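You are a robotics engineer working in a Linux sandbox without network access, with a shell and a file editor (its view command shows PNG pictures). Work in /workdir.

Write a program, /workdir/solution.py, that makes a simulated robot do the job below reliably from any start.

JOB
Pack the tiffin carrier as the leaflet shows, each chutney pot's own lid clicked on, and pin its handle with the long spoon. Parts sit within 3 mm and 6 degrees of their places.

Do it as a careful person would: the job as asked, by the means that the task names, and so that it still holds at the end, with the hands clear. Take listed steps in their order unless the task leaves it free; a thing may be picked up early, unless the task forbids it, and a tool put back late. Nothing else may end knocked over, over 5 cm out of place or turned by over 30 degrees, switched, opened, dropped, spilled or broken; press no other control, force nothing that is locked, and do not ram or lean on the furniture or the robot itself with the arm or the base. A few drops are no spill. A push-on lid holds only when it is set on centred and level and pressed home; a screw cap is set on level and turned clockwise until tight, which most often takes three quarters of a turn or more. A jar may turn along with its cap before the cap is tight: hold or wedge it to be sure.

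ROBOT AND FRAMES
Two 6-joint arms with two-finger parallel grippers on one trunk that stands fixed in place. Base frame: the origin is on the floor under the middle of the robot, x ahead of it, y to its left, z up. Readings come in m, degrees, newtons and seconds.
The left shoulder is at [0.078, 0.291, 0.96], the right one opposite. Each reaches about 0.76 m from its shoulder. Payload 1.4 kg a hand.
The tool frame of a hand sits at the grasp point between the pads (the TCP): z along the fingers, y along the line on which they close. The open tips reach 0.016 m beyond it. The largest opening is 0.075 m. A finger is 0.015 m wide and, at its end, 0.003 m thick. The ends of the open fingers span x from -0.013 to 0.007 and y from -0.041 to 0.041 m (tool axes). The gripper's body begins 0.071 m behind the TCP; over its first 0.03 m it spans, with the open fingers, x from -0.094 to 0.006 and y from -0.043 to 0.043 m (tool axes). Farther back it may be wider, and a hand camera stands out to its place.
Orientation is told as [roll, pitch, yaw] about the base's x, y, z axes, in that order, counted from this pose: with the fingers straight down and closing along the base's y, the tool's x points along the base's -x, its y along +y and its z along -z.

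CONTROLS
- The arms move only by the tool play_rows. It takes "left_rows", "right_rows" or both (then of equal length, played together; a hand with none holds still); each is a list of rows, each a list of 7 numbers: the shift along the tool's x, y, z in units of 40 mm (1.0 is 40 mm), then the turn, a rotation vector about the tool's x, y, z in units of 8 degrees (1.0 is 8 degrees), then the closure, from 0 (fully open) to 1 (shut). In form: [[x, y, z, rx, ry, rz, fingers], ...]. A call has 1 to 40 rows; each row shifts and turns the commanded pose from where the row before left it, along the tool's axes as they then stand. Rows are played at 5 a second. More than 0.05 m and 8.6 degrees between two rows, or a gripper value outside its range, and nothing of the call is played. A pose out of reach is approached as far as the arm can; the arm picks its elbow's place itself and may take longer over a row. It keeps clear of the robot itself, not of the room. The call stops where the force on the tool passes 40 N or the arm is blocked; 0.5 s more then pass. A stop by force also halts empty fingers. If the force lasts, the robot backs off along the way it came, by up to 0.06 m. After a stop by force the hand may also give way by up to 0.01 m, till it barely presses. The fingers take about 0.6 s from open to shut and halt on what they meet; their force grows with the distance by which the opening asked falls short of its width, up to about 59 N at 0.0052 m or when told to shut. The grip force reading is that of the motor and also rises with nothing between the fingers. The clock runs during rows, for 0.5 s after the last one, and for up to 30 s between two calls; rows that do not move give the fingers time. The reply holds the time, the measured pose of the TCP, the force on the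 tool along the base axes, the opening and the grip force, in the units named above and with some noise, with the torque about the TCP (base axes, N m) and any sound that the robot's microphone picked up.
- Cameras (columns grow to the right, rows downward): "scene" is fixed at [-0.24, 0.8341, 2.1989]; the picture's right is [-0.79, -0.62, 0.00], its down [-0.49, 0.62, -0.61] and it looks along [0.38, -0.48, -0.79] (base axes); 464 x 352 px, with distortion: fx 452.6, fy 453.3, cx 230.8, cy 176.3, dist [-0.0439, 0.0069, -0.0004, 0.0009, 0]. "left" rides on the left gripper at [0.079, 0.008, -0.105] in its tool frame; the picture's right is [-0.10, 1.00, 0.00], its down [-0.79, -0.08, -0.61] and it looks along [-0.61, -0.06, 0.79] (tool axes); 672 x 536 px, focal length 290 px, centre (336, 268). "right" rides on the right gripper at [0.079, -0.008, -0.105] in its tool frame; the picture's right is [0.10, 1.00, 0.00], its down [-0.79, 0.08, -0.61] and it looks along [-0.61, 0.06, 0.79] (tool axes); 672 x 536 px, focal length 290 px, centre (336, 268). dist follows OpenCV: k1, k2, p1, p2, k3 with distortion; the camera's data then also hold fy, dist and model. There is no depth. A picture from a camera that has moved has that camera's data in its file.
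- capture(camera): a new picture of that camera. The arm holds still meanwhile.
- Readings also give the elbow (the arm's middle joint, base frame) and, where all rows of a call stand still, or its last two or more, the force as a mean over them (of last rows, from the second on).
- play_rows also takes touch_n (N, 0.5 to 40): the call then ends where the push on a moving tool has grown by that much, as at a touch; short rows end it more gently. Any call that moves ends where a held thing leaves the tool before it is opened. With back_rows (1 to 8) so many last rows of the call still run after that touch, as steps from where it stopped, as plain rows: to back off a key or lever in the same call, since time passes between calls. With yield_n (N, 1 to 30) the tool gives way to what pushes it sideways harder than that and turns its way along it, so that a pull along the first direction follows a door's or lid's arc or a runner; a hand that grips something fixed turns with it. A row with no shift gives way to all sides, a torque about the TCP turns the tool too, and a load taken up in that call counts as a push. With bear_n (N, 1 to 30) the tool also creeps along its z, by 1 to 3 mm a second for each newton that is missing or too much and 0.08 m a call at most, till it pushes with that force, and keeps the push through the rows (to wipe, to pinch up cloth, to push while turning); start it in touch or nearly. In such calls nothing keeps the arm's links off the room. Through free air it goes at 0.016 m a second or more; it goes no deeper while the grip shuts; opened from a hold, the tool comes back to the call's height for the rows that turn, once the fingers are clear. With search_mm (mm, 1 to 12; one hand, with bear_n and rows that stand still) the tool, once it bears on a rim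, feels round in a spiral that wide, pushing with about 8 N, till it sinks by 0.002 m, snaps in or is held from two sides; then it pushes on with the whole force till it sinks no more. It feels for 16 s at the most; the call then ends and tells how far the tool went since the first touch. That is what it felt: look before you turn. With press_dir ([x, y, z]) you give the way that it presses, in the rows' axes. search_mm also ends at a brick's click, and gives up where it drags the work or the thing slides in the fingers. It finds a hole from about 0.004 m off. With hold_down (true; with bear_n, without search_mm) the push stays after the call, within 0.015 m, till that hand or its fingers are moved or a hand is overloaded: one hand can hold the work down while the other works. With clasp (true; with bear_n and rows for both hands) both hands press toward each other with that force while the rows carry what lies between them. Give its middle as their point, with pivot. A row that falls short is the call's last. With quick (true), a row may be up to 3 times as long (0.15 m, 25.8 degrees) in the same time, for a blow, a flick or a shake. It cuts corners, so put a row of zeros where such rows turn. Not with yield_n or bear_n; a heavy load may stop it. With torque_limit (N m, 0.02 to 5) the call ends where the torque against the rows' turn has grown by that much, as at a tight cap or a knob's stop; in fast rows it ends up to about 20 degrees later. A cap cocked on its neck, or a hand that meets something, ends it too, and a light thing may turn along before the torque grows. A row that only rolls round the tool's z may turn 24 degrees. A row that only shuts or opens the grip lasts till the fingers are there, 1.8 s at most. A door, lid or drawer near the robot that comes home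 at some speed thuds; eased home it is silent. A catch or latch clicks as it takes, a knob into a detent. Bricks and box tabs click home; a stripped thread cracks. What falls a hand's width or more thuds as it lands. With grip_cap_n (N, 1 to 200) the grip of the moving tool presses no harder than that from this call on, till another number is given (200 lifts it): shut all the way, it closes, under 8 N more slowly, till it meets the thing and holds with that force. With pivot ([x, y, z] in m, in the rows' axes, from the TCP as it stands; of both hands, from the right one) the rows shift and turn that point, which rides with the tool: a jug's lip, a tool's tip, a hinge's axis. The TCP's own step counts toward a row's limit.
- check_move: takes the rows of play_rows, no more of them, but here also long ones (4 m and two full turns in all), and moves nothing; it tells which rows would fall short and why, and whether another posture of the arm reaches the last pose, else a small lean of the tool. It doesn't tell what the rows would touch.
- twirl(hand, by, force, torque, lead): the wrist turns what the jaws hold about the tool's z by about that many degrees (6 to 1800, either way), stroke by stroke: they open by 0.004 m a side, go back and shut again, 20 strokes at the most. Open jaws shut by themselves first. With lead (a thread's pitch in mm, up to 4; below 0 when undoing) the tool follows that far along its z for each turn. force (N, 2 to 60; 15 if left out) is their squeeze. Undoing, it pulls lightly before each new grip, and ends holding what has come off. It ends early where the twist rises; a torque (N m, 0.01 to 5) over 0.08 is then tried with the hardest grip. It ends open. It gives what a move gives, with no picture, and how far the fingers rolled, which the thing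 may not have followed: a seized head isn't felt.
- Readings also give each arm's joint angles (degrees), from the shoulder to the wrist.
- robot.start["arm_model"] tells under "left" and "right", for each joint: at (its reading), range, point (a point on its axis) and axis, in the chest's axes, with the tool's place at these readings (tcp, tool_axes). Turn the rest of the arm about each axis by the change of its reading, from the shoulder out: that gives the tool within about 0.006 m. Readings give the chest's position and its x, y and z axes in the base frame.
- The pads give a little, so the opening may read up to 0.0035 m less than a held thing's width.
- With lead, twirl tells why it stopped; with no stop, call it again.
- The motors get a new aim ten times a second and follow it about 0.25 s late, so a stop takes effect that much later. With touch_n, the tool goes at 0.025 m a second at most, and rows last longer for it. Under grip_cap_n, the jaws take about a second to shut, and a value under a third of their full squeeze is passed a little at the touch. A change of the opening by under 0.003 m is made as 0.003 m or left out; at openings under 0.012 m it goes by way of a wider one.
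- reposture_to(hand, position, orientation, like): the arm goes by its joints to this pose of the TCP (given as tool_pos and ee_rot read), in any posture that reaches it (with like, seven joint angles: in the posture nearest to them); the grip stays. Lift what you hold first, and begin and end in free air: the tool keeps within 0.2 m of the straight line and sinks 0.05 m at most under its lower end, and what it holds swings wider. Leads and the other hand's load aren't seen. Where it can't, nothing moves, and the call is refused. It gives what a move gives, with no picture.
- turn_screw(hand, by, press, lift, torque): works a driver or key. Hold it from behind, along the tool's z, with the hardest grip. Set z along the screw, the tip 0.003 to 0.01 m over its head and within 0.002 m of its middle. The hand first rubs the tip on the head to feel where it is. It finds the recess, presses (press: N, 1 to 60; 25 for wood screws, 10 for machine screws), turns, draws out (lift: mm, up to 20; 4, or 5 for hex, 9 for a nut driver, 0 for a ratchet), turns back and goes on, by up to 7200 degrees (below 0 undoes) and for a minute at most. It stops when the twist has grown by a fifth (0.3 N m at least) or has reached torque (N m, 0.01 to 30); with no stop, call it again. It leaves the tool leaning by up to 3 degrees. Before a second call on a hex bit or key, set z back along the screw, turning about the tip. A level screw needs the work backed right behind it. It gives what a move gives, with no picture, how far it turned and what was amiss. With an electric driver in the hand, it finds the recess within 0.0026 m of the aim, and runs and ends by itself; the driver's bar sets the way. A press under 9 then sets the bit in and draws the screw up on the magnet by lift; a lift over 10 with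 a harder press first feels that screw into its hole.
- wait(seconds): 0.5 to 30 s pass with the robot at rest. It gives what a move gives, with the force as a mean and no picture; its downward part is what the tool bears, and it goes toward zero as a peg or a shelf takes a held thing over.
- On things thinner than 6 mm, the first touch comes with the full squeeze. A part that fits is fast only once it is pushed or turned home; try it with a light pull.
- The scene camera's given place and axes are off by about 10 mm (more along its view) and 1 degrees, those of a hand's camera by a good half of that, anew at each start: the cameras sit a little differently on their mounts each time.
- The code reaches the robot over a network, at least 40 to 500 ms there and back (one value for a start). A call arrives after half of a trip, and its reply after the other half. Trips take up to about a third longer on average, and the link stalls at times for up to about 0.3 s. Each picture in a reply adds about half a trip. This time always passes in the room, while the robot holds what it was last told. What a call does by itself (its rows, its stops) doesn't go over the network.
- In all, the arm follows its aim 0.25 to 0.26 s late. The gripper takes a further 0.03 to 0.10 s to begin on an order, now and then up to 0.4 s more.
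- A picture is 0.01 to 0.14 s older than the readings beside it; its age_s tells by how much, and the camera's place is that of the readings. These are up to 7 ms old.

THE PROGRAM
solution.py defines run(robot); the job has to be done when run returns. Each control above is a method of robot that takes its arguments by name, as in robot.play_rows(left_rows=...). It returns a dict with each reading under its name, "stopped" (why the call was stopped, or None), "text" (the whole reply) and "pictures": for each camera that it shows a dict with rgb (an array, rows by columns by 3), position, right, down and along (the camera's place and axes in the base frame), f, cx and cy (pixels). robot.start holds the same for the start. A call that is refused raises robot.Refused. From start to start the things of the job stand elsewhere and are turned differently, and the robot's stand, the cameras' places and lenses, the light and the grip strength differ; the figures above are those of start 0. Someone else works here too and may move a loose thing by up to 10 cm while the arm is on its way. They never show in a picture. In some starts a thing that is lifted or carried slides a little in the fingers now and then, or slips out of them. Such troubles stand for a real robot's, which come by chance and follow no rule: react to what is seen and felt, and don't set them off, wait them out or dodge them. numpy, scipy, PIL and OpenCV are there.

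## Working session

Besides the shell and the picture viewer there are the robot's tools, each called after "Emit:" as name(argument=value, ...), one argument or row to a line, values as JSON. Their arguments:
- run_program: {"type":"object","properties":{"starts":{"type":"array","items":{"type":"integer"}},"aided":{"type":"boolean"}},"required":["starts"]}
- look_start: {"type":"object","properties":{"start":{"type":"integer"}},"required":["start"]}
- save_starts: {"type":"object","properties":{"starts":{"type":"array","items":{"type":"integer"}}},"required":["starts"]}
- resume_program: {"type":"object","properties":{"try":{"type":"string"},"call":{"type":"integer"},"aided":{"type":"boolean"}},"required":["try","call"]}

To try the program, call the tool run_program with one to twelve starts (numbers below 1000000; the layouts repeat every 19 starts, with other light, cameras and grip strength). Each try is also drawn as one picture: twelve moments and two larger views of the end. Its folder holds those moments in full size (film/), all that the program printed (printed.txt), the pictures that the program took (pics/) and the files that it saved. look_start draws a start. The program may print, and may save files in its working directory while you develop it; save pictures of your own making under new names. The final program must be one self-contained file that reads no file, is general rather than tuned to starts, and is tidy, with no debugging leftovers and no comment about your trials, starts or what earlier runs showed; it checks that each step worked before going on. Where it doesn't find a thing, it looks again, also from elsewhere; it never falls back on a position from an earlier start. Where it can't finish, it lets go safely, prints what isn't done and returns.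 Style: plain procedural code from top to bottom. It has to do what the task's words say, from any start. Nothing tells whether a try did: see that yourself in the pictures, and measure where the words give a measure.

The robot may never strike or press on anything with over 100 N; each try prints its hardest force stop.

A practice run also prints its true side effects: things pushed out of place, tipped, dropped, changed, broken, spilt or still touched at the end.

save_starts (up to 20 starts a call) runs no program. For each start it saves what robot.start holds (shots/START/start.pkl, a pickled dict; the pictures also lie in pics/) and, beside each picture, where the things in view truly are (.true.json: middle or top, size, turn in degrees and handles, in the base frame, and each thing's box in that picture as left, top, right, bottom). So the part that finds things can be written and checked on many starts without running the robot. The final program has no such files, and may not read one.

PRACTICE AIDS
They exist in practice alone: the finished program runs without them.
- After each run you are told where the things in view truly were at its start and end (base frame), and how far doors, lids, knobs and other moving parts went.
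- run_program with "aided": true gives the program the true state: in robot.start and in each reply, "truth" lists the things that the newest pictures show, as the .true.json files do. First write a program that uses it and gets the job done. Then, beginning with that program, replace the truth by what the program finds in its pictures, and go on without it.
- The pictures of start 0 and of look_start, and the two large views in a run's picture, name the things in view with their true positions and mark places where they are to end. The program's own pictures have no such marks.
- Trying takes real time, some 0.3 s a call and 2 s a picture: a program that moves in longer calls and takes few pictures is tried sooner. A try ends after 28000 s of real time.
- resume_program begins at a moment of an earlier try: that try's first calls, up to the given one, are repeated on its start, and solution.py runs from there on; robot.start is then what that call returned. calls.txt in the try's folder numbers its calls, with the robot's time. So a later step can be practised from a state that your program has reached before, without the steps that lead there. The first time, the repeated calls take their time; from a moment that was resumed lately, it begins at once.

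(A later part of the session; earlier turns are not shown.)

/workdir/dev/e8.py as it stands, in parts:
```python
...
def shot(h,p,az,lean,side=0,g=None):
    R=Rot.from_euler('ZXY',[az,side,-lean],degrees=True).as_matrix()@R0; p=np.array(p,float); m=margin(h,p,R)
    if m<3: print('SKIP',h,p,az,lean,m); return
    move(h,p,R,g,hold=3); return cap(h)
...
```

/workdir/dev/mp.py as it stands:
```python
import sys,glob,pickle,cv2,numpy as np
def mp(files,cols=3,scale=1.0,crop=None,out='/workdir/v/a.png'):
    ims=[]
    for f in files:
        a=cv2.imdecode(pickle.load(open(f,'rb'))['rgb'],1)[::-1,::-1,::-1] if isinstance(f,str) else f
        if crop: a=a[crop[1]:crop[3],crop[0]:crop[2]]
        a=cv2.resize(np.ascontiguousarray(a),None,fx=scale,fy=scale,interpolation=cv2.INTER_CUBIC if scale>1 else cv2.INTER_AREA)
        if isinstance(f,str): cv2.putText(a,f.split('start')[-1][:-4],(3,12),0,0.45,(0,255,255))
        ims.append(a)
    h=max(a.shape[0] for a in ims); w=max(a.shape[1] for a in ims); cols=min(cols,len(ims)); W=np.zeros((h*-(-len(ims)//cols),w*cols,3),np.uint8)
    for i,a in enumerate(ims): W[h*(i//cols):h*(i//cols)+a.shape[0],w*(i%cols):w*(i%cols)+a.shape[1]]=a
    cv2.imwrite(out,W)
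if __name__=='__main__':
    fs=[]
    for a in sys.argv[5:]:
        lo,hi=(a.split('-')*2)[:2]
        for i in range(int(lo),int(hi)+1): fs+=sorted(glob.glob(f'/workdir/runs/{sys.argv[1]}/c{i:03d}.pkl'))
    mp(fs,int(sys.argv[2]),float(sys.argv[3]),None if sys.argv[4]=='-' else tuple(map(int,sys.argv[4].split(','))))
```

View /workdir/v/a.png

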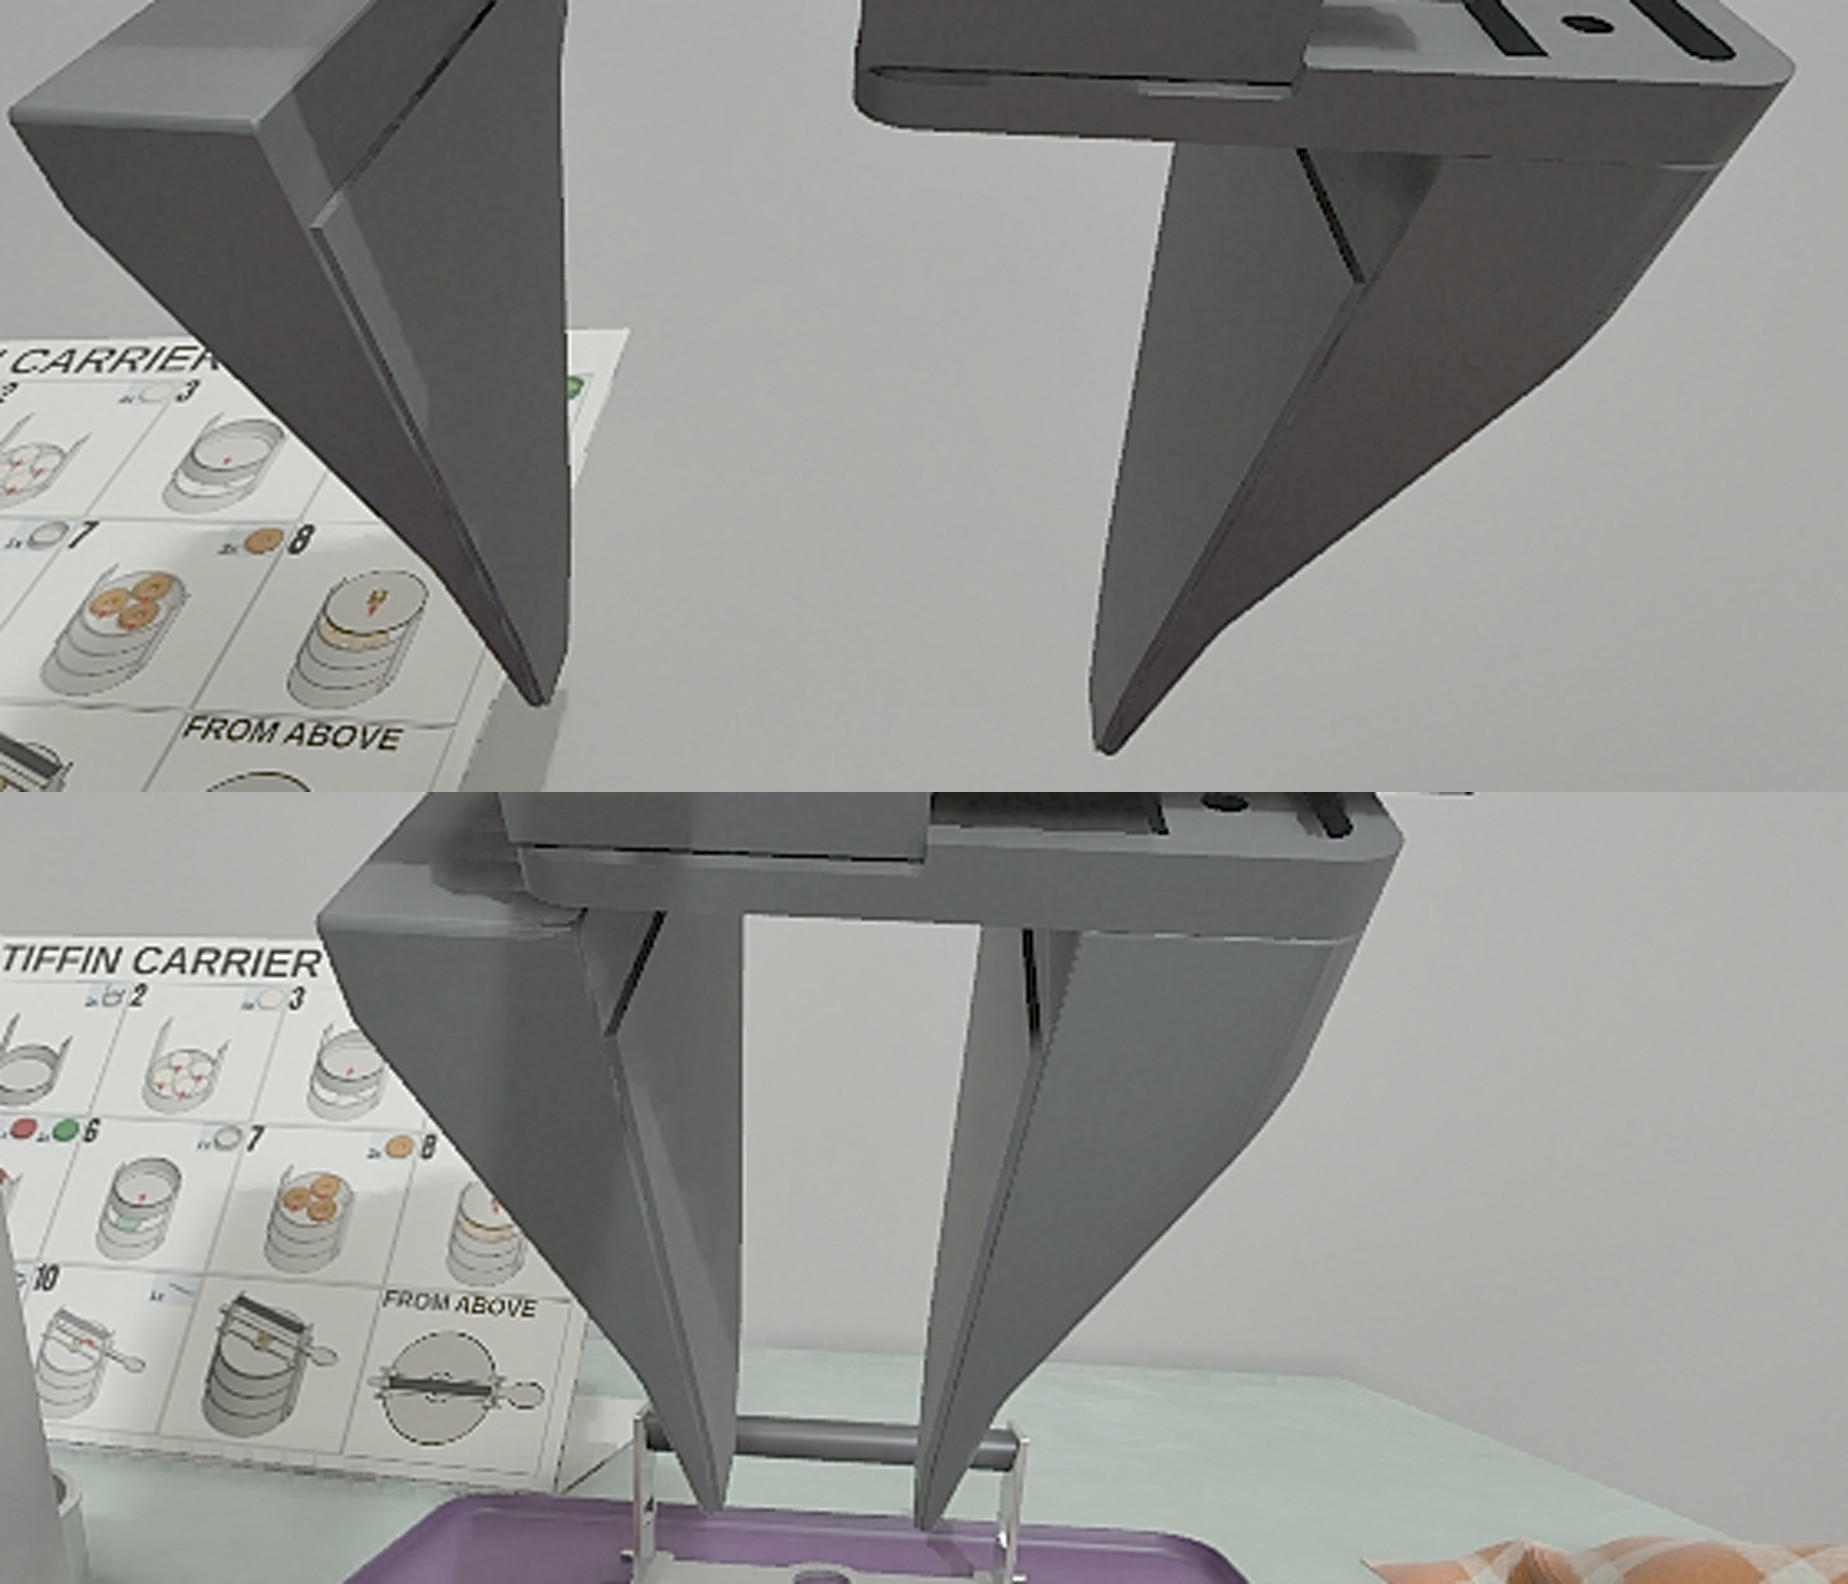

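```bash
mkdir -p /workdir/src; cd /workdir/src; cat > a_geometry.py <<'EOF'
"""Packs the tiffin carrier as its leaflet shows and pins the handle with the long spoon.

Lengths are in mm and angles in degrees; a pose is a 4 x 4 matrix. One Kalman filter holds the errors of
both arms and their cameras together with the poses of all things. It is fed by fitting each thing's
outline to the edges in the hand cameras' pictures.
"""
import cv2
import numpy as np
from numpy.linalg import inv, norm
from scipy.spatial.transform import Rotation

# ---------------------------------------------------------------- poses and the arm

SIDE = {"left": 1, "right": -1}
LIMITS = np.array([[-148, 173], [-88, 118], [20, 175], [-88, 88], [2, 178], [-118, 118]], float)
DOWN = np.diag([-1.0, 1.0, -1.0])
X, Y, Z = np.eye(3)


def pose(p=(0, 0, 0), R=np.eye(3)):
    p = np.asarray(p, float)
    T = np.zeros(np.broadcast_shapes(p.shape[:-1], R.shape[:-2]) + (4, 4))
    T[..., :3, :3], T[..., :3, 3], T[..., 3, 3] = R, p, 1
    return T


def turn(v):
    return Rotation.from_rotvec(v, degrees=True).as_matrix()


def turn_of(T):
    return Rotation.from_matrix(T[..., :3, :3]).as_rotvec(degrees=True)


def nudge(v):
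    """The pose that a shift and a rotation vector, six numbers in all, stand for."""
    return pose(v[..., :3], turn(v[..., 3:]))


def spin(T, vectors):
    return vectors @ np.swapaxes(T[..., :3, :3], -1, -2)


def apply(T, points):
    return spin(T, np.asarray(points, float)) + T[..., None, :3, 3]


def dot(a, b):
    return np.einsum("...i,...i->...", a, b)


def grid(*axes):
    return np.stack(np.meshgrid(*axes, indexing="ij"), -1).reshape(-1, len(axes))


def yaw_of(T):
    return np.degrees(np.arctan2(T[1, 0], T[0, 0]))


def facing(heading, lean, tilt=0):
    """Tool axes with the fingers down, leaning out along the heading and tilted sideways."""
    angles = np.stack(np.broadcast_arrays(heading, tilt, -np.asarray(lean)), -1)
    return Rotation.from_euler("ZXY", angles, degrees=True).as_matrix() @ DOWN


def twists(T):
    """How shifts along and turns about the axes of T move a body, told at the base frame's origin."""
    R, M = T[:3, :3], np.zeros((6, 6))
    M[:3, :3], M[3:, 3:], M[:3, 3:] = R, R, np.radians(np.cross(T[:3, 3], R.T).T)
    return M


def joints(hand, T):
    """The six joint angles that put the tool at T; out of reach, the elbow comes out under its limit."""
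    s, x, z = SIDE[hand], T[..., :3, 0], T[..., :3, 2]
    wrist = T[..., :3, 3] - 166.3 * z - 44 * x - [60, 300 * s, 960]
    heading = np.arctan2(wrist[..., 1], wrist[..., 0])
    c, n = np.cos(heading), np.sin(heading)
    dip = np.arctan2(-z[..., 2], z[..., 0] * c + z[..., 1] * n)
    swing = np.arcsin(np.clip(z[..., 1] * c - z[..., 0] * n, -1, 1))
    out = np.hypot(wrist[..., 0], wrist[..., 1]) - 20 - 74 * np.cos(dip)
    up = wrist[..., 2] + 74 * np.sin(dip)
    upper, fore = 264, np.hypot(245, 60)
    bend = np.arccos(np.clip((out**2 + up**2 - upper**2 - fore**2) / (2 * upper * fore), -1, 1))
    shoulder = np.arctan2(out, up) - np.arctan2(fore * np.sin(bend), upper + fore * np.cos(bend))
    elbow = bend + np.arctan2(60, 245)
    x0 = -np.stack([np.sin(dip) * c, np.sin(dip) * n, np.cos(dip)], -1)
    roll = np.arctan2(dot(np.cross(x0, x), z), dot(x0, x))
    return np.degrees(np.stack([-s * heading, shoulder, elbow, dip + np.pi / 2 - shoulder - elbow,
                                np.pi / 2 + s * swing, -s * roll], -1))


def chain(hand, q):
    """The tool's pose at these joint angles, with each joint's axis and a point on it."""
    s = SIDE[hand]
    p, R, axes, points = np.array([60.0, 300 * s, 960]), np.eye(3), [], []
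    own = np.array([-s * Z, Y, Y, Y, s * Z, -s * X])
    links = [[20, 0, 0], [0, 0, 264], [245, 0, 60], [74, 0, 0], [0, 0, 0], [166.3, 0, -44]]
    for axis, Q, link in zip(own, turn(own * (q - [0, 0, 90, 0, 90, 0])[:, None]), links):
        axes.append(R @ axis)
        points.append(p)
        R = R @ Q
        p = p + R @ link
    return pose(p, R @ [Z, Y, -X]), np.array(axes), np.array(points)


EOF
cat > b_shapes.py <<'EOF'
# ---------------------------------------------------------------- the shapes of the things


def wire(corners, across=Z, thickness=0, rounding=0, step=4):
    """Samples along a plate's edge: place, direction, outward side, half thickness and rounding."""
    corners, rows = np.asarray(corners, float), []
    for a, b in zip(corners, corners[1:]):
        along, n = (b - a) / norm(b - a), max(1, round(norm(b - a) / step))
        rows += [np.r_[a + (b - a) * (k + 0.5) / n, along, np.cross(along, across), across * thickness / 2, rounding]
                 for k in range(n)]
    return np.array(rows)


def ring(radius, z, thickness=0, rounding=0):
    """Samples round a level circle; a radius below zero makes it the edge of a hole."""
    n = 36 if abs(radius) < 40 else 90
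    a = np.linspace(0, 2 * np.pi * np.sign(radius), n + 1)
    r = (radius - rounding) / np.cos(np.pi / n)
    return wire(np.c_[r * np.cos(a), r * np.sin(a), z + 0 * a], Z, thickness, rounding, np.inf)


def both_ends(edges):
    return np.r_[edges, edges * ([-1, -1, 1] * 4 + [1])]


def slotted(x, y, low, high, slot_y, slot_low, slot_high, thickness):
    """The edges of two standing plates, at x and opposite, with a slot through each."""
    plate = [[x, y, low], [x, y, high], [x, -y, high], [x, -y, low]]
    slot = [[x, slot_y, slot_low], [x, -slot_y, slot_low], [x, -slot_y, slot_high], [x, slot_y, slot_high]]
    return both_ends(np.r_[wire(plate, X, thickness), wire(slot + slot[:1], X, thickness)])


def pan_edges(r=68, ri=65, top=46, low=3, rho=0.5):
    return np.r_[ring(r, top - rho, 0, rho), ring(-ri, top - rho, 0, rho), ring(r, low + rho, 0, rho)]

def carrier_edges(r=68, ri=65, top=46, low=3, rho=0.5, x=71.5, y=12.5, high=173, sy=8.5, sl=160, sh=168, t=3):
    return np.r_[pan_edges(r, ri, top, low, rho), slotted(x, y, 48, high, sy, sl, sh, t)]

def handle_edges(t=3, bar=11, r=17, hole=10.5, f0=58, fy=18.5, end=78, py=14, f1=68, cx=64.5, cy=13, top=66, sy=8.5, sl=27, sh=34, ct=3, rz=58, rr=7):
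    z = t / 2
    a = np.linspace(np.pi / 2, np.arcsin(bar / r), 5)
    half = np.r_[np.c_[r * np.cos(a), r * np.sin(a)], [[f0, bar], [f0, fy], [end, fy], [end, py], [f1, py]]]
    half = np.c_[half, z + 0 * half[:, 0]]
    return np.r_[both_ends(wire(np.r_[half * [1, -1, 1], half[::-1]], Z, t)), ring(-hole, z, t)[::2],
                 slotted(cx, cy, 6, top, sy, sl, sh, ct), both_ends(wire([[-60, 0, rz], [60, 0, rz]], 0 * Z, 0, rr))]

def spoon_edges(tip=-109, ty=2, sx=-102, y=6.5, t=3, bx=87, a=22, b=15.5, bz=5, bt=0.5):
    u = np.linspace(-2.6, 2.6, 25)
    stem = np.array([[64, y, t / 2], [sx, y, t / 2], [tip, ty, t / 2]])
    return np.r_[wire(np.r_[stem, stem[::-1] * [1, -1, 1]], Z, t), wire(np.c_[bx + a * np.cos(u), b * np.sin(u), bz + 0 * u], Z, bt)]

def lid_edges(r=68, z=5.5, t=3, kr=9.5, kz=27, kl=7):
    return np.r_[ring(r, z, t), ring(kr, kz - 1, 0, 1)[::2], ring(kr, kl)[::2], wire([[0, 0, 9], [0, 0, 25], [0, 0, 9]], 0 * Z, 0, kr)]

def pot_edges(r=22, ri=18.5, top=26, rb=22, rho=1):
    return np.r_[ring(r, top - rho, 0, rho), ring(-ri, top - rho, 0, rho), ring(rb, rho, 0, rho)]

def cap_edges(r=26, z=4.75, t=7.5, rho=1):
    return ring(r, z, t, rho)

def idli_edges(r=23.1, z=9.9, rho=12):
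    return ring(r, z, 0, rho)

def vada_edges(r=26.2, z=10, rho=12):
    return ring(r, z, 0, rho)

FINGERS = {1: [[-20, 25, -60], [7, 25, -60], [7, 25, -53], [6, 5.5, -8], [7, 2.7, 16], [7, 0, 16], [-2.5, 0, 15], [-41, 0, -31]],
           -1: [[-15, -25, -68.5], [7, -25, -68.5], [6, -25, -45], [7, -6, -10], [7, -2.7, 16], [7, 0, 16], [-2.5, 0, 15], [-38, 0, -31]]}

STEEL, RED, GREEN = (0.33, 0.33), (0.62, 0.20), (0.19, 0.55)
PAN = [(65, 68, 3, 46), (0, 66, 0, 4)]
SHAPES = {
    "carrier": dict(edges=carrier_edges(), tubes=PAN, boxes=[(70, -12.5, 20, 73, 12.5, 160), (-73, -12.5, 20, -70, 12.5, 160)]),
    "tier": dict(edges=pan_edges(), tubes=PAN),
    "lid": dict(edges=lid_edges(), tubes=[(0, 68, 4, 7), (0, 9, 7, 27)]),
    "handle": dict(edges=handle_edges(), boxes=[(63, -13, 3, 66, 13, 27), (-66, -13, 3, -63, 13, 27), (63, -13, 34, 66, 13, 66), (-66, -13, 34, -63, 13, 66), (-63, -5.5, 52.5, 63, 5.5, 63.5)]),
    "spoon": dict(edges=spoon_edges()),
    "pot": dict(edges=pot_edges(), tubes=[(18.5, 22, 0, 26), (0, 22, 0, 15)]),
    "cap": dict(edges=cap_edges(), tubes=[(0, 26, 0, 9.5)]),
    "idli": dict(edges=idli_edges(), tubes=[(0, 20.5, 3, 17)]),
    "vada": dict(edges=vada_edges(), tubes=[(0, 23.5, 3, 17)]),
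    1: dict(edges=wire(FINGERS[1], 0 * Z, step=2.5)),
    -1: dict(edges=wire(FINGERS[-1], 0 * Z, step=2.5)),
}


EOF
cat > c_filter.py <<'EOF'
# ---------------------------------------------------------------- what is known, and how well

TABLE, TRAY = 740, 744
arms, frames, belief = {}, {}, {}
chance = np.random.default_rng(0)


def unknowns(spread):
    """Adds numbers that are zero give or take their spread to the filter and returns their indices."""
    n = len(belief["mean"])
    belief["mean"] = np.pad(belief["mean"], (0, len(spread)))
    belief["cov"] = np.pad(belief["cov"], (0, len(spread)))
    belief["cov"][n:, n:] = np.diag(np.square(spread))
    return slice(n, n + len(spread))


def joint_terms(hand, q, play):
    """What a joint's error grows with: nothing, the side of its play it rests on, and the hand's lever."""
    T, axes, points = chain(hand, q)
    return np.array([np.ones(6), play, np.cross(axes, apply(T, [-44, 0, -110]) - points)[:, 2] / 300])


def arm_model(hand, q, play):
    """Where the tool is at these joint readings, and how that depends on the filter's numbers."""
    arm, mean = arms[hand], belief["mean"]
    terms = joint_terms(hand, q, play)
    T, axes, points = chain(hand, q + (terms * mean[arm["errors"]].reshape(3, 6)).sum(0))
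    J = np.zeros((6, len(mean)))
    J[:, arm["errors"]] = np.tile(np.c_[np.radians(np.cross(points + mean[arm["base"]], axes)), axes].T, 3) * terms.ravel()
    J[:3, arm["base"]] = np.eye(3)
    return pose(mean[arm["base"]]) @ T, J


def locate(name):
    """The pose of a hand, camera, finger or thing, and how it depends on the filter's numbers."""
    if name is None:
        return np.eye(4), np.zeros((6, len(belief["mean"])))
    frame = frames[name]
    T, J = arm_model(name, arms[name]["q"], arms[name]["play"]) if name in SIDE else locate(frame["on"])
    T = T @ frame["at"] @ nudge(belief["mean"][frame["slot"]])
    J[:, frame["slot"]] = twists(T)
    return T, J


def where(name):
    return locate(name)[0]


def loosen(name, spread, about=None):
    """Lets a frame have shifted and turned by this much, along the axes of a pose or else its own."""
    slot = frames[name]["slot"]
    A = (np.eye(6) if about is None else inv(twists(where(name))) @ twists(about)) * spread
    belief["cov"][slot, slot] += A @ A.T


def put(name, T, spread, on=None, about=None):
    """Notes that a thing is at T, give or take the spread, and from now on moves with another frame."""
    frame = frames[name]
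    frame.update(on=on, at=inv(where(on)) @ T, known=True)
    belief["mean"][frame["slot"]] = belief["cov"][frame["slot"]] = belief["cov"][:, frame["slot"]] = 0
    loosen(name, spread, about)


def note_joints(hand, q):
    """Follows the arm to new joint readings; the unexplained part of its error fades as it goes."""
    arm, slot = arms[hand], frames[hand]["slot"]
    kept = np.exp(-norm(q - arm["q"]) / 30 - 0.01)
    arm.update(q=q, play=np.clip(arm["play"] + (q - arm["q"]) / 0.15, -1, 1))
    belief["mean"][slot] *= kept
    belief["cov"][slot] *= kept
    belief["cov"][:, slot] *= kept
    loosen(hand, np.sqrt(1 - kept**2) * WOBBLE)


def note_readings(reply):
    for hand, arm in arms.items():
        R = Rotation.from_euler("xyz", reply[hand + "_ee_rot"], degrees=True).as_matrix() @ DOWN
        arm.update(read=pose(1000 * np.array(reply[hand + "_tool_pos"]), R), opening=1000 * reply[hand + "_opening"],
                   force=np.array(reply[hand + "_force"]))
        note_joints(hand, joints(hand, arm["read"]))
        for side in (1, -1):
            frames[hand, side]["at"] = pose(Y * side * arm["opening"] / 2)


WOBBLE = np.array([0.5, 0.5, 0.5, 0.15, 0.15, 0.15])
THINGS = {"carrier": STEEL, "lid": STEEL, "handle": STEEL, "spoon": STEEL, "first tier": STEEL, "second tier": STEEL,
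          "red pot": RED, "red cap": RED, "green pot": GREEN, "green cap": GREEN,
          **{nth + " idli": STEEL for nth in ("first", "second", "third", "fourth")},
          **{nth + " vada": (0.52, 0.33) for nth in ("first", "second", "third")}}


def begin(start):
    arms.clear()
    frames.clear()
    belief.update(mean=np.zeros(0), cov=np.zeros((0, 0)))
    for hand, s in SIDE.items():
        arms[hand] = dict(errors=unknowns([0.7, 0.7, 1.2, 2.5, 2.5, 2.5] + [0.1] * 6 + [0.5] * 6),
                          base=unknowns([8, 8, 8]), q=np.zeros(6), play=np.zeros(6))
        axes = np.array([[-0.0975 * s, 0.99524, 0], [-0.78713, -0.07711 * s, -0.61195], [-0.60904, -0.05967 * s, 0.7909]])
        frames[hand] = dict(at=pose(), slot=unknowns(WOBBLE))
        frames[hand, "camera"] = dict(on=hand, at=pose([79, 8 * s, -105], axes.T), slot=unknowns([4] * 3 + [0.5] * 3))
        for side in (1, -1):
            frames[hand, side] = dict(on=hand, slot=unknowns([0.1] * 6), **SHAPES[side])
    for name, colour in THINGS.items():
        frames[name] = dict(slot=unknowns([0] * 6), known=False, colour=colour, **SHAPES[name.split()[-1]])
    note_readings(start)


EOF
cat > d_seeing.py <<'EOF'
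# ---------------------------------------------------------------- seeing

SLANTS = 12


def project(picture, points):
    return picture["f"] * points[..., :2] / np.maximum(points[..., 2:], 1) + picture["centre"]


def nearest_edges(rgb):
    """The picture's edge points, and for each slant of edge and each pixel the index of the nearest one."""
    mix = np.array([[0.33, 0.33, 0.33], [0.8, -0.8, 0], [0.35, 0.35, -0.7]], np.float32)
    smooth = cv2.GaussianBlur(cv2.transform(np.sqrt(rgb.astype(np.float32) + 10) * 20, mix), (0, 0), 0.8)
    du, dv = cv2.Sobel(smooth, -1, 1, 0, scale=1 / 8), cv2.Sobel(smooth, -1, 0, 1, scale=1 / 8)
    a, b = dot(du, du) - dot(dv, dv), 2 * dot(du, dv)
    size, slant = np.sqrt(np.hypot(a, b)), np.arctan2(b, a) / 2
    across = np.dstack([np.cos(slant), np.sin(slant)])
    pixels = np.dstack(np.indices(size.shape, np.float32)[::-1])
    ahead, behind = (cv2.remap(size, pixels + way * across, None, cv2.INTER_CUBIC) for way in (1, -1))
    floor = np.maximum(max(0.8, 2 * np.median(size)), 0.25 * cv2.dilate(size, np.ones((7, 7))))
    peak = (size > ahead) & (size > behind) & (size > floor)
    shift = (ahead - behind)[peak] / (4 * size - 2 * ahead - 2 * behind)[peak]
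    points, nearest = pixels[peak] + shift[:, None] * across[peak], []
    for k in range(SLANTS):
        alike = np.abs(np.cos(slant[peak] - np.pi * k / SLANTS)) > 0.95
        blank = np.ones(size.shape, np.uint8)
        blank[peak] = ~alike
        labels = cv2.distanceTransformWithLabels(blank, cv2.DIST_L2, 5, labelType=cv2.DIST_LABEL_PIXEL)[1]
        nearest.append(np.r_[0, np.flatnonzero(alike)].astype(np.int32)[labels])
    return points, np.array(nearest)


def prepare(hand, shot):
    points, nearest = nearest_edges(shot["rgb"])
    smooth = cv2.blur(shot["rgb"].astype(np.float32), (3, 3)) + 1
    return dict(hand=hand, f=shot["f"], centre=np.array([shot["cx"], shot["cy"]]) - 0.5, points=points, nearest=nearest,
                tint=smooth[..., :2] / smooth.sum(2, keepdims=True), free=np.pad(np.ones(np.subtract(smooth.shape[:2], 8), np.uint8), 4))


def mask_hand(picture):
    """Marks the pixels that the camera's own hand covers."""
    hand = picture["hand"]
    to_camera = inv(where((hand, "camera")))
    parts = [(hand, grid([-94, -12], [-45, 45], [-72, -125])), ((hand, -1), grid([-20, 7], [-25, 34], [-62, -74]))]
    for side, corners in FINGERS.items():
        corners = np.array(corners)
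        parts += [((hand, side), corners[3:]), ((hand, side), np.r_[corners[:4], corners[-2:], [[-80, 0, -68]]])]
    for frame, corners in parts:
        hull = cv2.convexHull(np.int32(project(picture, apply(to_camera @ where(frame), corners)).round()))
        cv2.fillConvexPoly(picture["free"], hull, 0)
        cv2.polylines(picture["free"], [hull], True, 0, 7)


def outline(picture, edges, T):
    """Where the edges of a thing at T, in the camera's frame, show: as the thing's own points and
    outward sides, and as places and outward directions in the picture."""
    eye = inv(T)[..., None, :3, 3]
    points, along, out, half, rounding = np.split(edges, [3, 6, 9, 12], 1)
    side = np.cross(along, points - eye)
    side *= (np.sign(dot(side, out) + 1e-9) / np.sqrt(dot(side, side)))[..., None]
    points = points + np.sign(dot(side, half))[..., None] * half + rounding * side
    across = spin(T, side)[..., :2]
    return points, side, project(picture, apply(T, points)), across


def pixel(picture, places):
    height, width = picture["free"].shape
    return (np.clip(places[..., 1] + 0.5, 0, height - 1).astype(int),
            np.clip(places[..., 0] + 0.5, 0, width - 1).astype(int))


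def offsets(picture, places, across):
    """The steps from these places to the nearest edges of like slant; far for places out of sight."""
    slant = np.rint(np.arctan2(across[..., 1], across[..., 0]) * SLANTS / np.pi).astype(int) % SLANTS
    v, u = pixel(picture, places)
    return np.where(picture["free"][v, u, None], picture["points"][picture["nearest"][slant, v, u]] - places, 1000)


def hidden(points, eye):
    """Which points a known thing hides from the eye."""
    result, skin = np.zeros(len(points), bool), 0.7
    for name in THINGS:
        if frames[name]["known"]:
            back = inv(where(name))
            p = apply(back, points)
            ray = spin(back, eye - points) + 1e-9
            for box in frames[name].get("boxes", []):
                a, b = (np.add(box[:3], skin) - p) / ray, (np.subtract(box[3:], skin) - p) / ray
                result |= np.minimum(a, b).max(1).clip(0) < np.maximum(a, b).min(1).clip(None, 1)
            for inner, outer, low, high in frames[name].get("tubes", []):
                ends = np.sort(np.clip(([[low + skin], [high - skin]] - p[:, 2]) / ray[:, 2], 0, 1), 0)
                closest = np.clip(-dot(p[:, :2], ray[:, :2]) / dot(ray[:, :2], ray[:, :2]), *ends)
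                radii = norm(p[:, :2] + np.vstack([ends, closest])[..., None] * ray[:, :2], axis=-1)
                result |= (ends[0] < ends[1]) & (radii[2] < outer - skin) & (radii.max(0) > inner + skin)
    return result


def in_sight(picture, name):
    """Those edges of a thing or finger that the picture should show."""
    camera, T, edges = where((picture["hand"], "camera")), where(name), frames[name]["edges"]
    points, _, places, _ = outline(picture, edges, inv(camera) @ T)
    free = picture["free"][pixel(picture, places)] > 0
    return edges[free][~hidden(apply(T, points[free]), camera[:3, 3])] if free.any() else edges[free]


def tinted(picture, name, places, across):
    """Whether the picture has the thing's colour just inside these places of its outline."""
    return norm(picture["tint"][pixel(picture, places - 2 * across)] - frames[name]["colour"], axis=-1) < 0.13


def fit(picture, name, need=0.5):
    """Fits a thing's outline to the picture near where it is thought to be. If that share of the outline
    is found, the filter learns from it. Returns the share, or None for a thing that is out of sight."""
    edges = in_sight(picture, name)
    if len(edges) < max(12, 0.12 * len(frames[name]["edges"])):
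        return None
    (camera, by_camera), (T, by_thing) = locate((picture["hand"], "camera")), locate(name)
    J = inv(twists(T)) @ (by_thing - by_camera)
    root = np.linalg.cholesky(J @ belief["cov"] @ J.T + 1e-6 * np.eye(6))
    T = inv(camera) @ T
    doubt = (norm(root[:3]) + np.radians(norm(root[3:])) * np.abs(edges[:, :3]).max()) * picture["f"] / norm(T[:3, 3])
    guesses = chance.normal(size=(int(np.clip(5 * doubt, 16, 120)), 6)) * 1.3
    guesses[0] = 0
    for slack in (doubt / 3 + 1, doubt / 5 + 1, doubt / 10 + 1, 2, 1.5, 1.2, 1.2):
        tried = T @ nudge(guesses @ root.T)
        points, side, places, across = outline(picture, edges, tried)
        steps, length = offsets(picture, places, across), norm(across, axis=-1)
        miss = dot(steps, across) / length
        found = 1 / (1 + (0.8 * miss**2 + 0.2 * dot(steps, steps)) / (1.5 * slack)**2)**2
        slope = np.concatenate([side, np.radians(np.cross(points, side))], -1) @ root
        slope *= (picture["f"] / apply(tried, points)[..., 2].clip(20) / length)[..., None]
        weighted = np.swapaxes(slope * found[..., None], 1, 2) * 6 / np.sqrt(len(edges) + 10)
        firmness = weighted @ slope + np.eye(6)
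        guesses = guesses + np.linalg.solve(firmness, weighted @ miss[..., None] - guesses[..., None])[..., 0]
    best = np.argmax(found.mean(1) - 0.006 * dot(guesses, guesses))
    share = found[best].mean() * (norm(guesses[best]) < 7)
    if name in THINGS and tinted(picture, name, places[best], across[best]).mean() < 0.4:
        share = 0
    if share >= need:
        gain = belief["cov"] @ J.T @ inv(root).T
        belief["mean"] += gain @ guesses[best]
        belief["cov"] -= gain @ (np.eye(6) - inv(firmness[best])) @ gain.T
    DEBUG.append((name, round(float(share), 2), round(float(norm(guesses[best])), 1), round(doubt)))  #D
    return share


def find(picture, name, xs, ys, yaws=(0,), z=TRAY):
    """Searches the picture for a thing that stands somewhere in these ranges of x, y and yaw."""
    frame = frames[name]
    frame["known"] = False
    spots = grid(np.arange(*xs, 5.0), np.arange(*ys, 5.0), [z], [0], [0], yaws)
    for other in THINGS:
        if frames[other]["known"] and abs(where(other)[2, 3] - z) < 10 and frames[other]["edges"] is frame["edges"]:
            spots = spots[norm(spots[:, :2] - where(other)[:2, 3], axis=1) > 30]
    to_camera = inv(where((picture["hand"], "camera")))
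    edges, scores = frame["edges"][::1 + len(frame["edges"]) // 50], []
    for part in np.array_split(spots, 1 + len(spots) // 2000):
        _, _, places, across = outline(picture, edges, to_camera @ nudge(part))
        steps = offsets(picture, places, across)
        scores.append((tinted(picture, name, places - 2 * across, across) / (1 + dot(steps, steps) / 16)).mean(1))
    scores, choices = np.concatenate(scores), []
    spread = [6, 6, 0.2, 0.2, 0.2, 4]
    for _ in range(6):
        spot = spots[np.argmax(scores)]
        scores[norm(spots - spot, axis=1) < 15] = 0
        put(name, nudge(spot), spread)
        choices.append((fit(picture, name, need=2) or 0, tuple(spot)))
    put(name, nudge(np.array(max(choices)[1])), spread)
    frame["known"] = (fit(picture, name, need=0.55) or 0) >= 0.55
    return frame["known"]


DEBUG = []  #D
EOF
cat > ../dev/off.py <<'EOF'
import glob,pickle,sys,time
for f in sorted(glob.glob('/workdir/src/[a-d]_*.py')): exec(compile(open(f).read(),f,'exec'))
from mp import mp
np.set_printoptions(precision=2,suppress=True,linewidth=200)
def load(fn):
    c=pickle.load(open(fn,'rb')); c['rgb']=cv2.imdecode(c['rgb'],1); c['fn']=fn; return c
def draw(pic,rgb,names=None,k=1,mask=True):
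    a=(255*(rgb[...,::-1]/255)**0.75).astype(np.uint8)
    if mask: a[cv2.morphologyEx(pic['free'],cv2.MORPH_GRADIENT,np.ones((2,2)))>0]=(255,128,0)
    a=cv2.resize(a,None,fx=k,fy=k,interpolation=cv2.INTER_CUBIC); h=pic['hand']
    for n in names or [n for n in THINGS if frames[n]['known']]:
        e=in_sight(pic,n)
        if len(e):
            _,_,u,ac=outline(pic,e,inv(where((h,'camera')))@where(n)); d=norm(offsets(pic,u,ac),axis=1)
            for p,dd in zip(u,d): cv2.circle(a,tuple(np.int32(((p+.5)*k-.5)*16)),12 if k<2 else 18,(0,255,0) if dd<1.3 else (0,0,255),-1,cv2.LINE_AA,4)
    return np.ascontiguousarray(a[::-1,::-1])
RIGHT=[n for n in THINGS if 'vada' in n]+[n for n in THINGS if 'idli' in n]+['spoon','handle']
LEFT=['green pot','red pot','green cap','red cap','lid','first tier','second tier']
def step(c,search=True):
    note_readings(c['read']); h=c['hand']; pic=prepare(h,c); DEBUG.clear()
    for s in (1,-1): fit(pic,(h,s))
    mask_hand(pic)
    for n in ['spoon','handle','lid']+[n for n in THINGS if n not in('spoon','handle','lid','carrier')]+['carrier']:
        if frames[n]['known']: fit(pic,n)
    D=list(DEBUG)
    for n in (RIGHT if h=='right' else LEFT)+['carrier']:
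        if not frames[n]['known'] and search:
            if n=='carrier': find(pic,n,(470,600),(-130,130),np.arange(-120,-70,6),TABLE)
            else: find(pic,n,(310,670),sorted((SIDE[h]*30,SIDE[h]*520)),(-93,-87) if n in('spoon','handle') else (0,))
            D.append(('F',)+DEBUG[-1] if DEBUG else ('F',n))
    return pic,D
def short(D): return ' '.join(':'.join((''.join(w[:2] for w in x.split()) if isinstance(x,str) else 'fg' if isinstance(x,tuple) else str(x)) for x in d) for d in D)
if __name__=='__main__':
    C=[load(f) for f in sorted(glob.glob(f'/workdir/runs/{sys.argv[1]}/c*.pkl'))]; begin(C[0]['read']); ims=[]
    for c in C[:int(sys.argv[2])]:
        t=time.time(); pic,D=step(c); print(c['fn'][-7:-4],c['hand'],'%.1fs'%(time.time()-t),short(D)); ims.append(draw(pic,c['rgb']))
    mp(ims[-6:],3)
EOF
cd ../dev; python3 off.py 010_start2 6
```

```text
001 left 1.4s fg:0.6:2.3:17 fg:0.35:3.6:3 F:grpo:0.8:2.0:29 F:repo:0.78:0.9:11 F:grca:0.78:2.4:9 F:reca:0.93:1.0:8 F:li:0.84:3.8:13 F:fiti:0.71:0.8:13 F:seti:0.69:1.3:10 F:ca:0.63:1.3:13
002 right 1.2s fg:0.65:3.8:17 fg:0.33:5.5:4 repo:0.0:1.1:24 reca:0.75:0.6:23 ca:0.7:3.4:13 F:fiva:0.79:0.5:9 F:seva:0.81:0.4:8 F:thva:0.78:2.8:8 F:fiid:0.86:0.6:9 F:seid:0.86:0.7:9 F:thid:0.84:0.8:8 F:foid:0.85:0.5:8 F:sp:0.75:1.0:15 F:ha:0.77:1.0:10
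003 right 0.1s fg:0.6:2.0:3 fg:0.39:4.5:2 sp:0.62:2.6:5 ha:0.48:3.3:3 fiid:0.39:1.8:3 seid:0.38:2.3:3 thid:0.36:2.7:2 foid:0.58:1.5:3 fiva:0.43:1.2:2 seva:0.45:1.4:3 thva:0.51:1.4:2
004 right 0.1s fg:0.59:2.1:2 fg:0.36:2.6:2 ha:0.59:1.7:5 fiid:0.71:0.9:3 seid:0.74:3.0:3 thid:0.74:3.5:2 foid:0.75:1.2:2 fiva:0.64:2.0:2 seva:0.69:2.0:2 thva:0.73:1.5:2 ca:0.64:2.5:2
005 right 0.2s fg:0.44:2.0:1 fg:0.39:1.0:2 sp:0.67:1.5:4 ha:0.72:3.6:2 li:0.71:3.8:3 fiti:0.66:4.6:2 seti:0.76:1.9:2 repo:0.77:0.6:1 reca:0.87:0.2:1 grpo:0.68:0.6:1 grca:0.0:0.7:1 fiid:0.57:1.6:2 seid:0.68:1.9:2 thid:0.84:1.6:2 foid:0.53:1.1:1 fiva:0.67:2.0:2 seva:0.67:0.7:1 thva:0.68:0.8:2 ca:0.71:1.5:1
006 right 0.2s fg:0.57:0.5:1 fg:0.1:0.3:2 ha:0.55:3.0:3 li:0.36:1.4:5 fiti:0.57:4.4:4 seti:0.67:0.7:3 repo:0.84:1.5:2 reca:0.81:1.4:2 grpo:0.79:0.7:2 grca:0.93:0.9:2 ca:0.71:1.9:1
```

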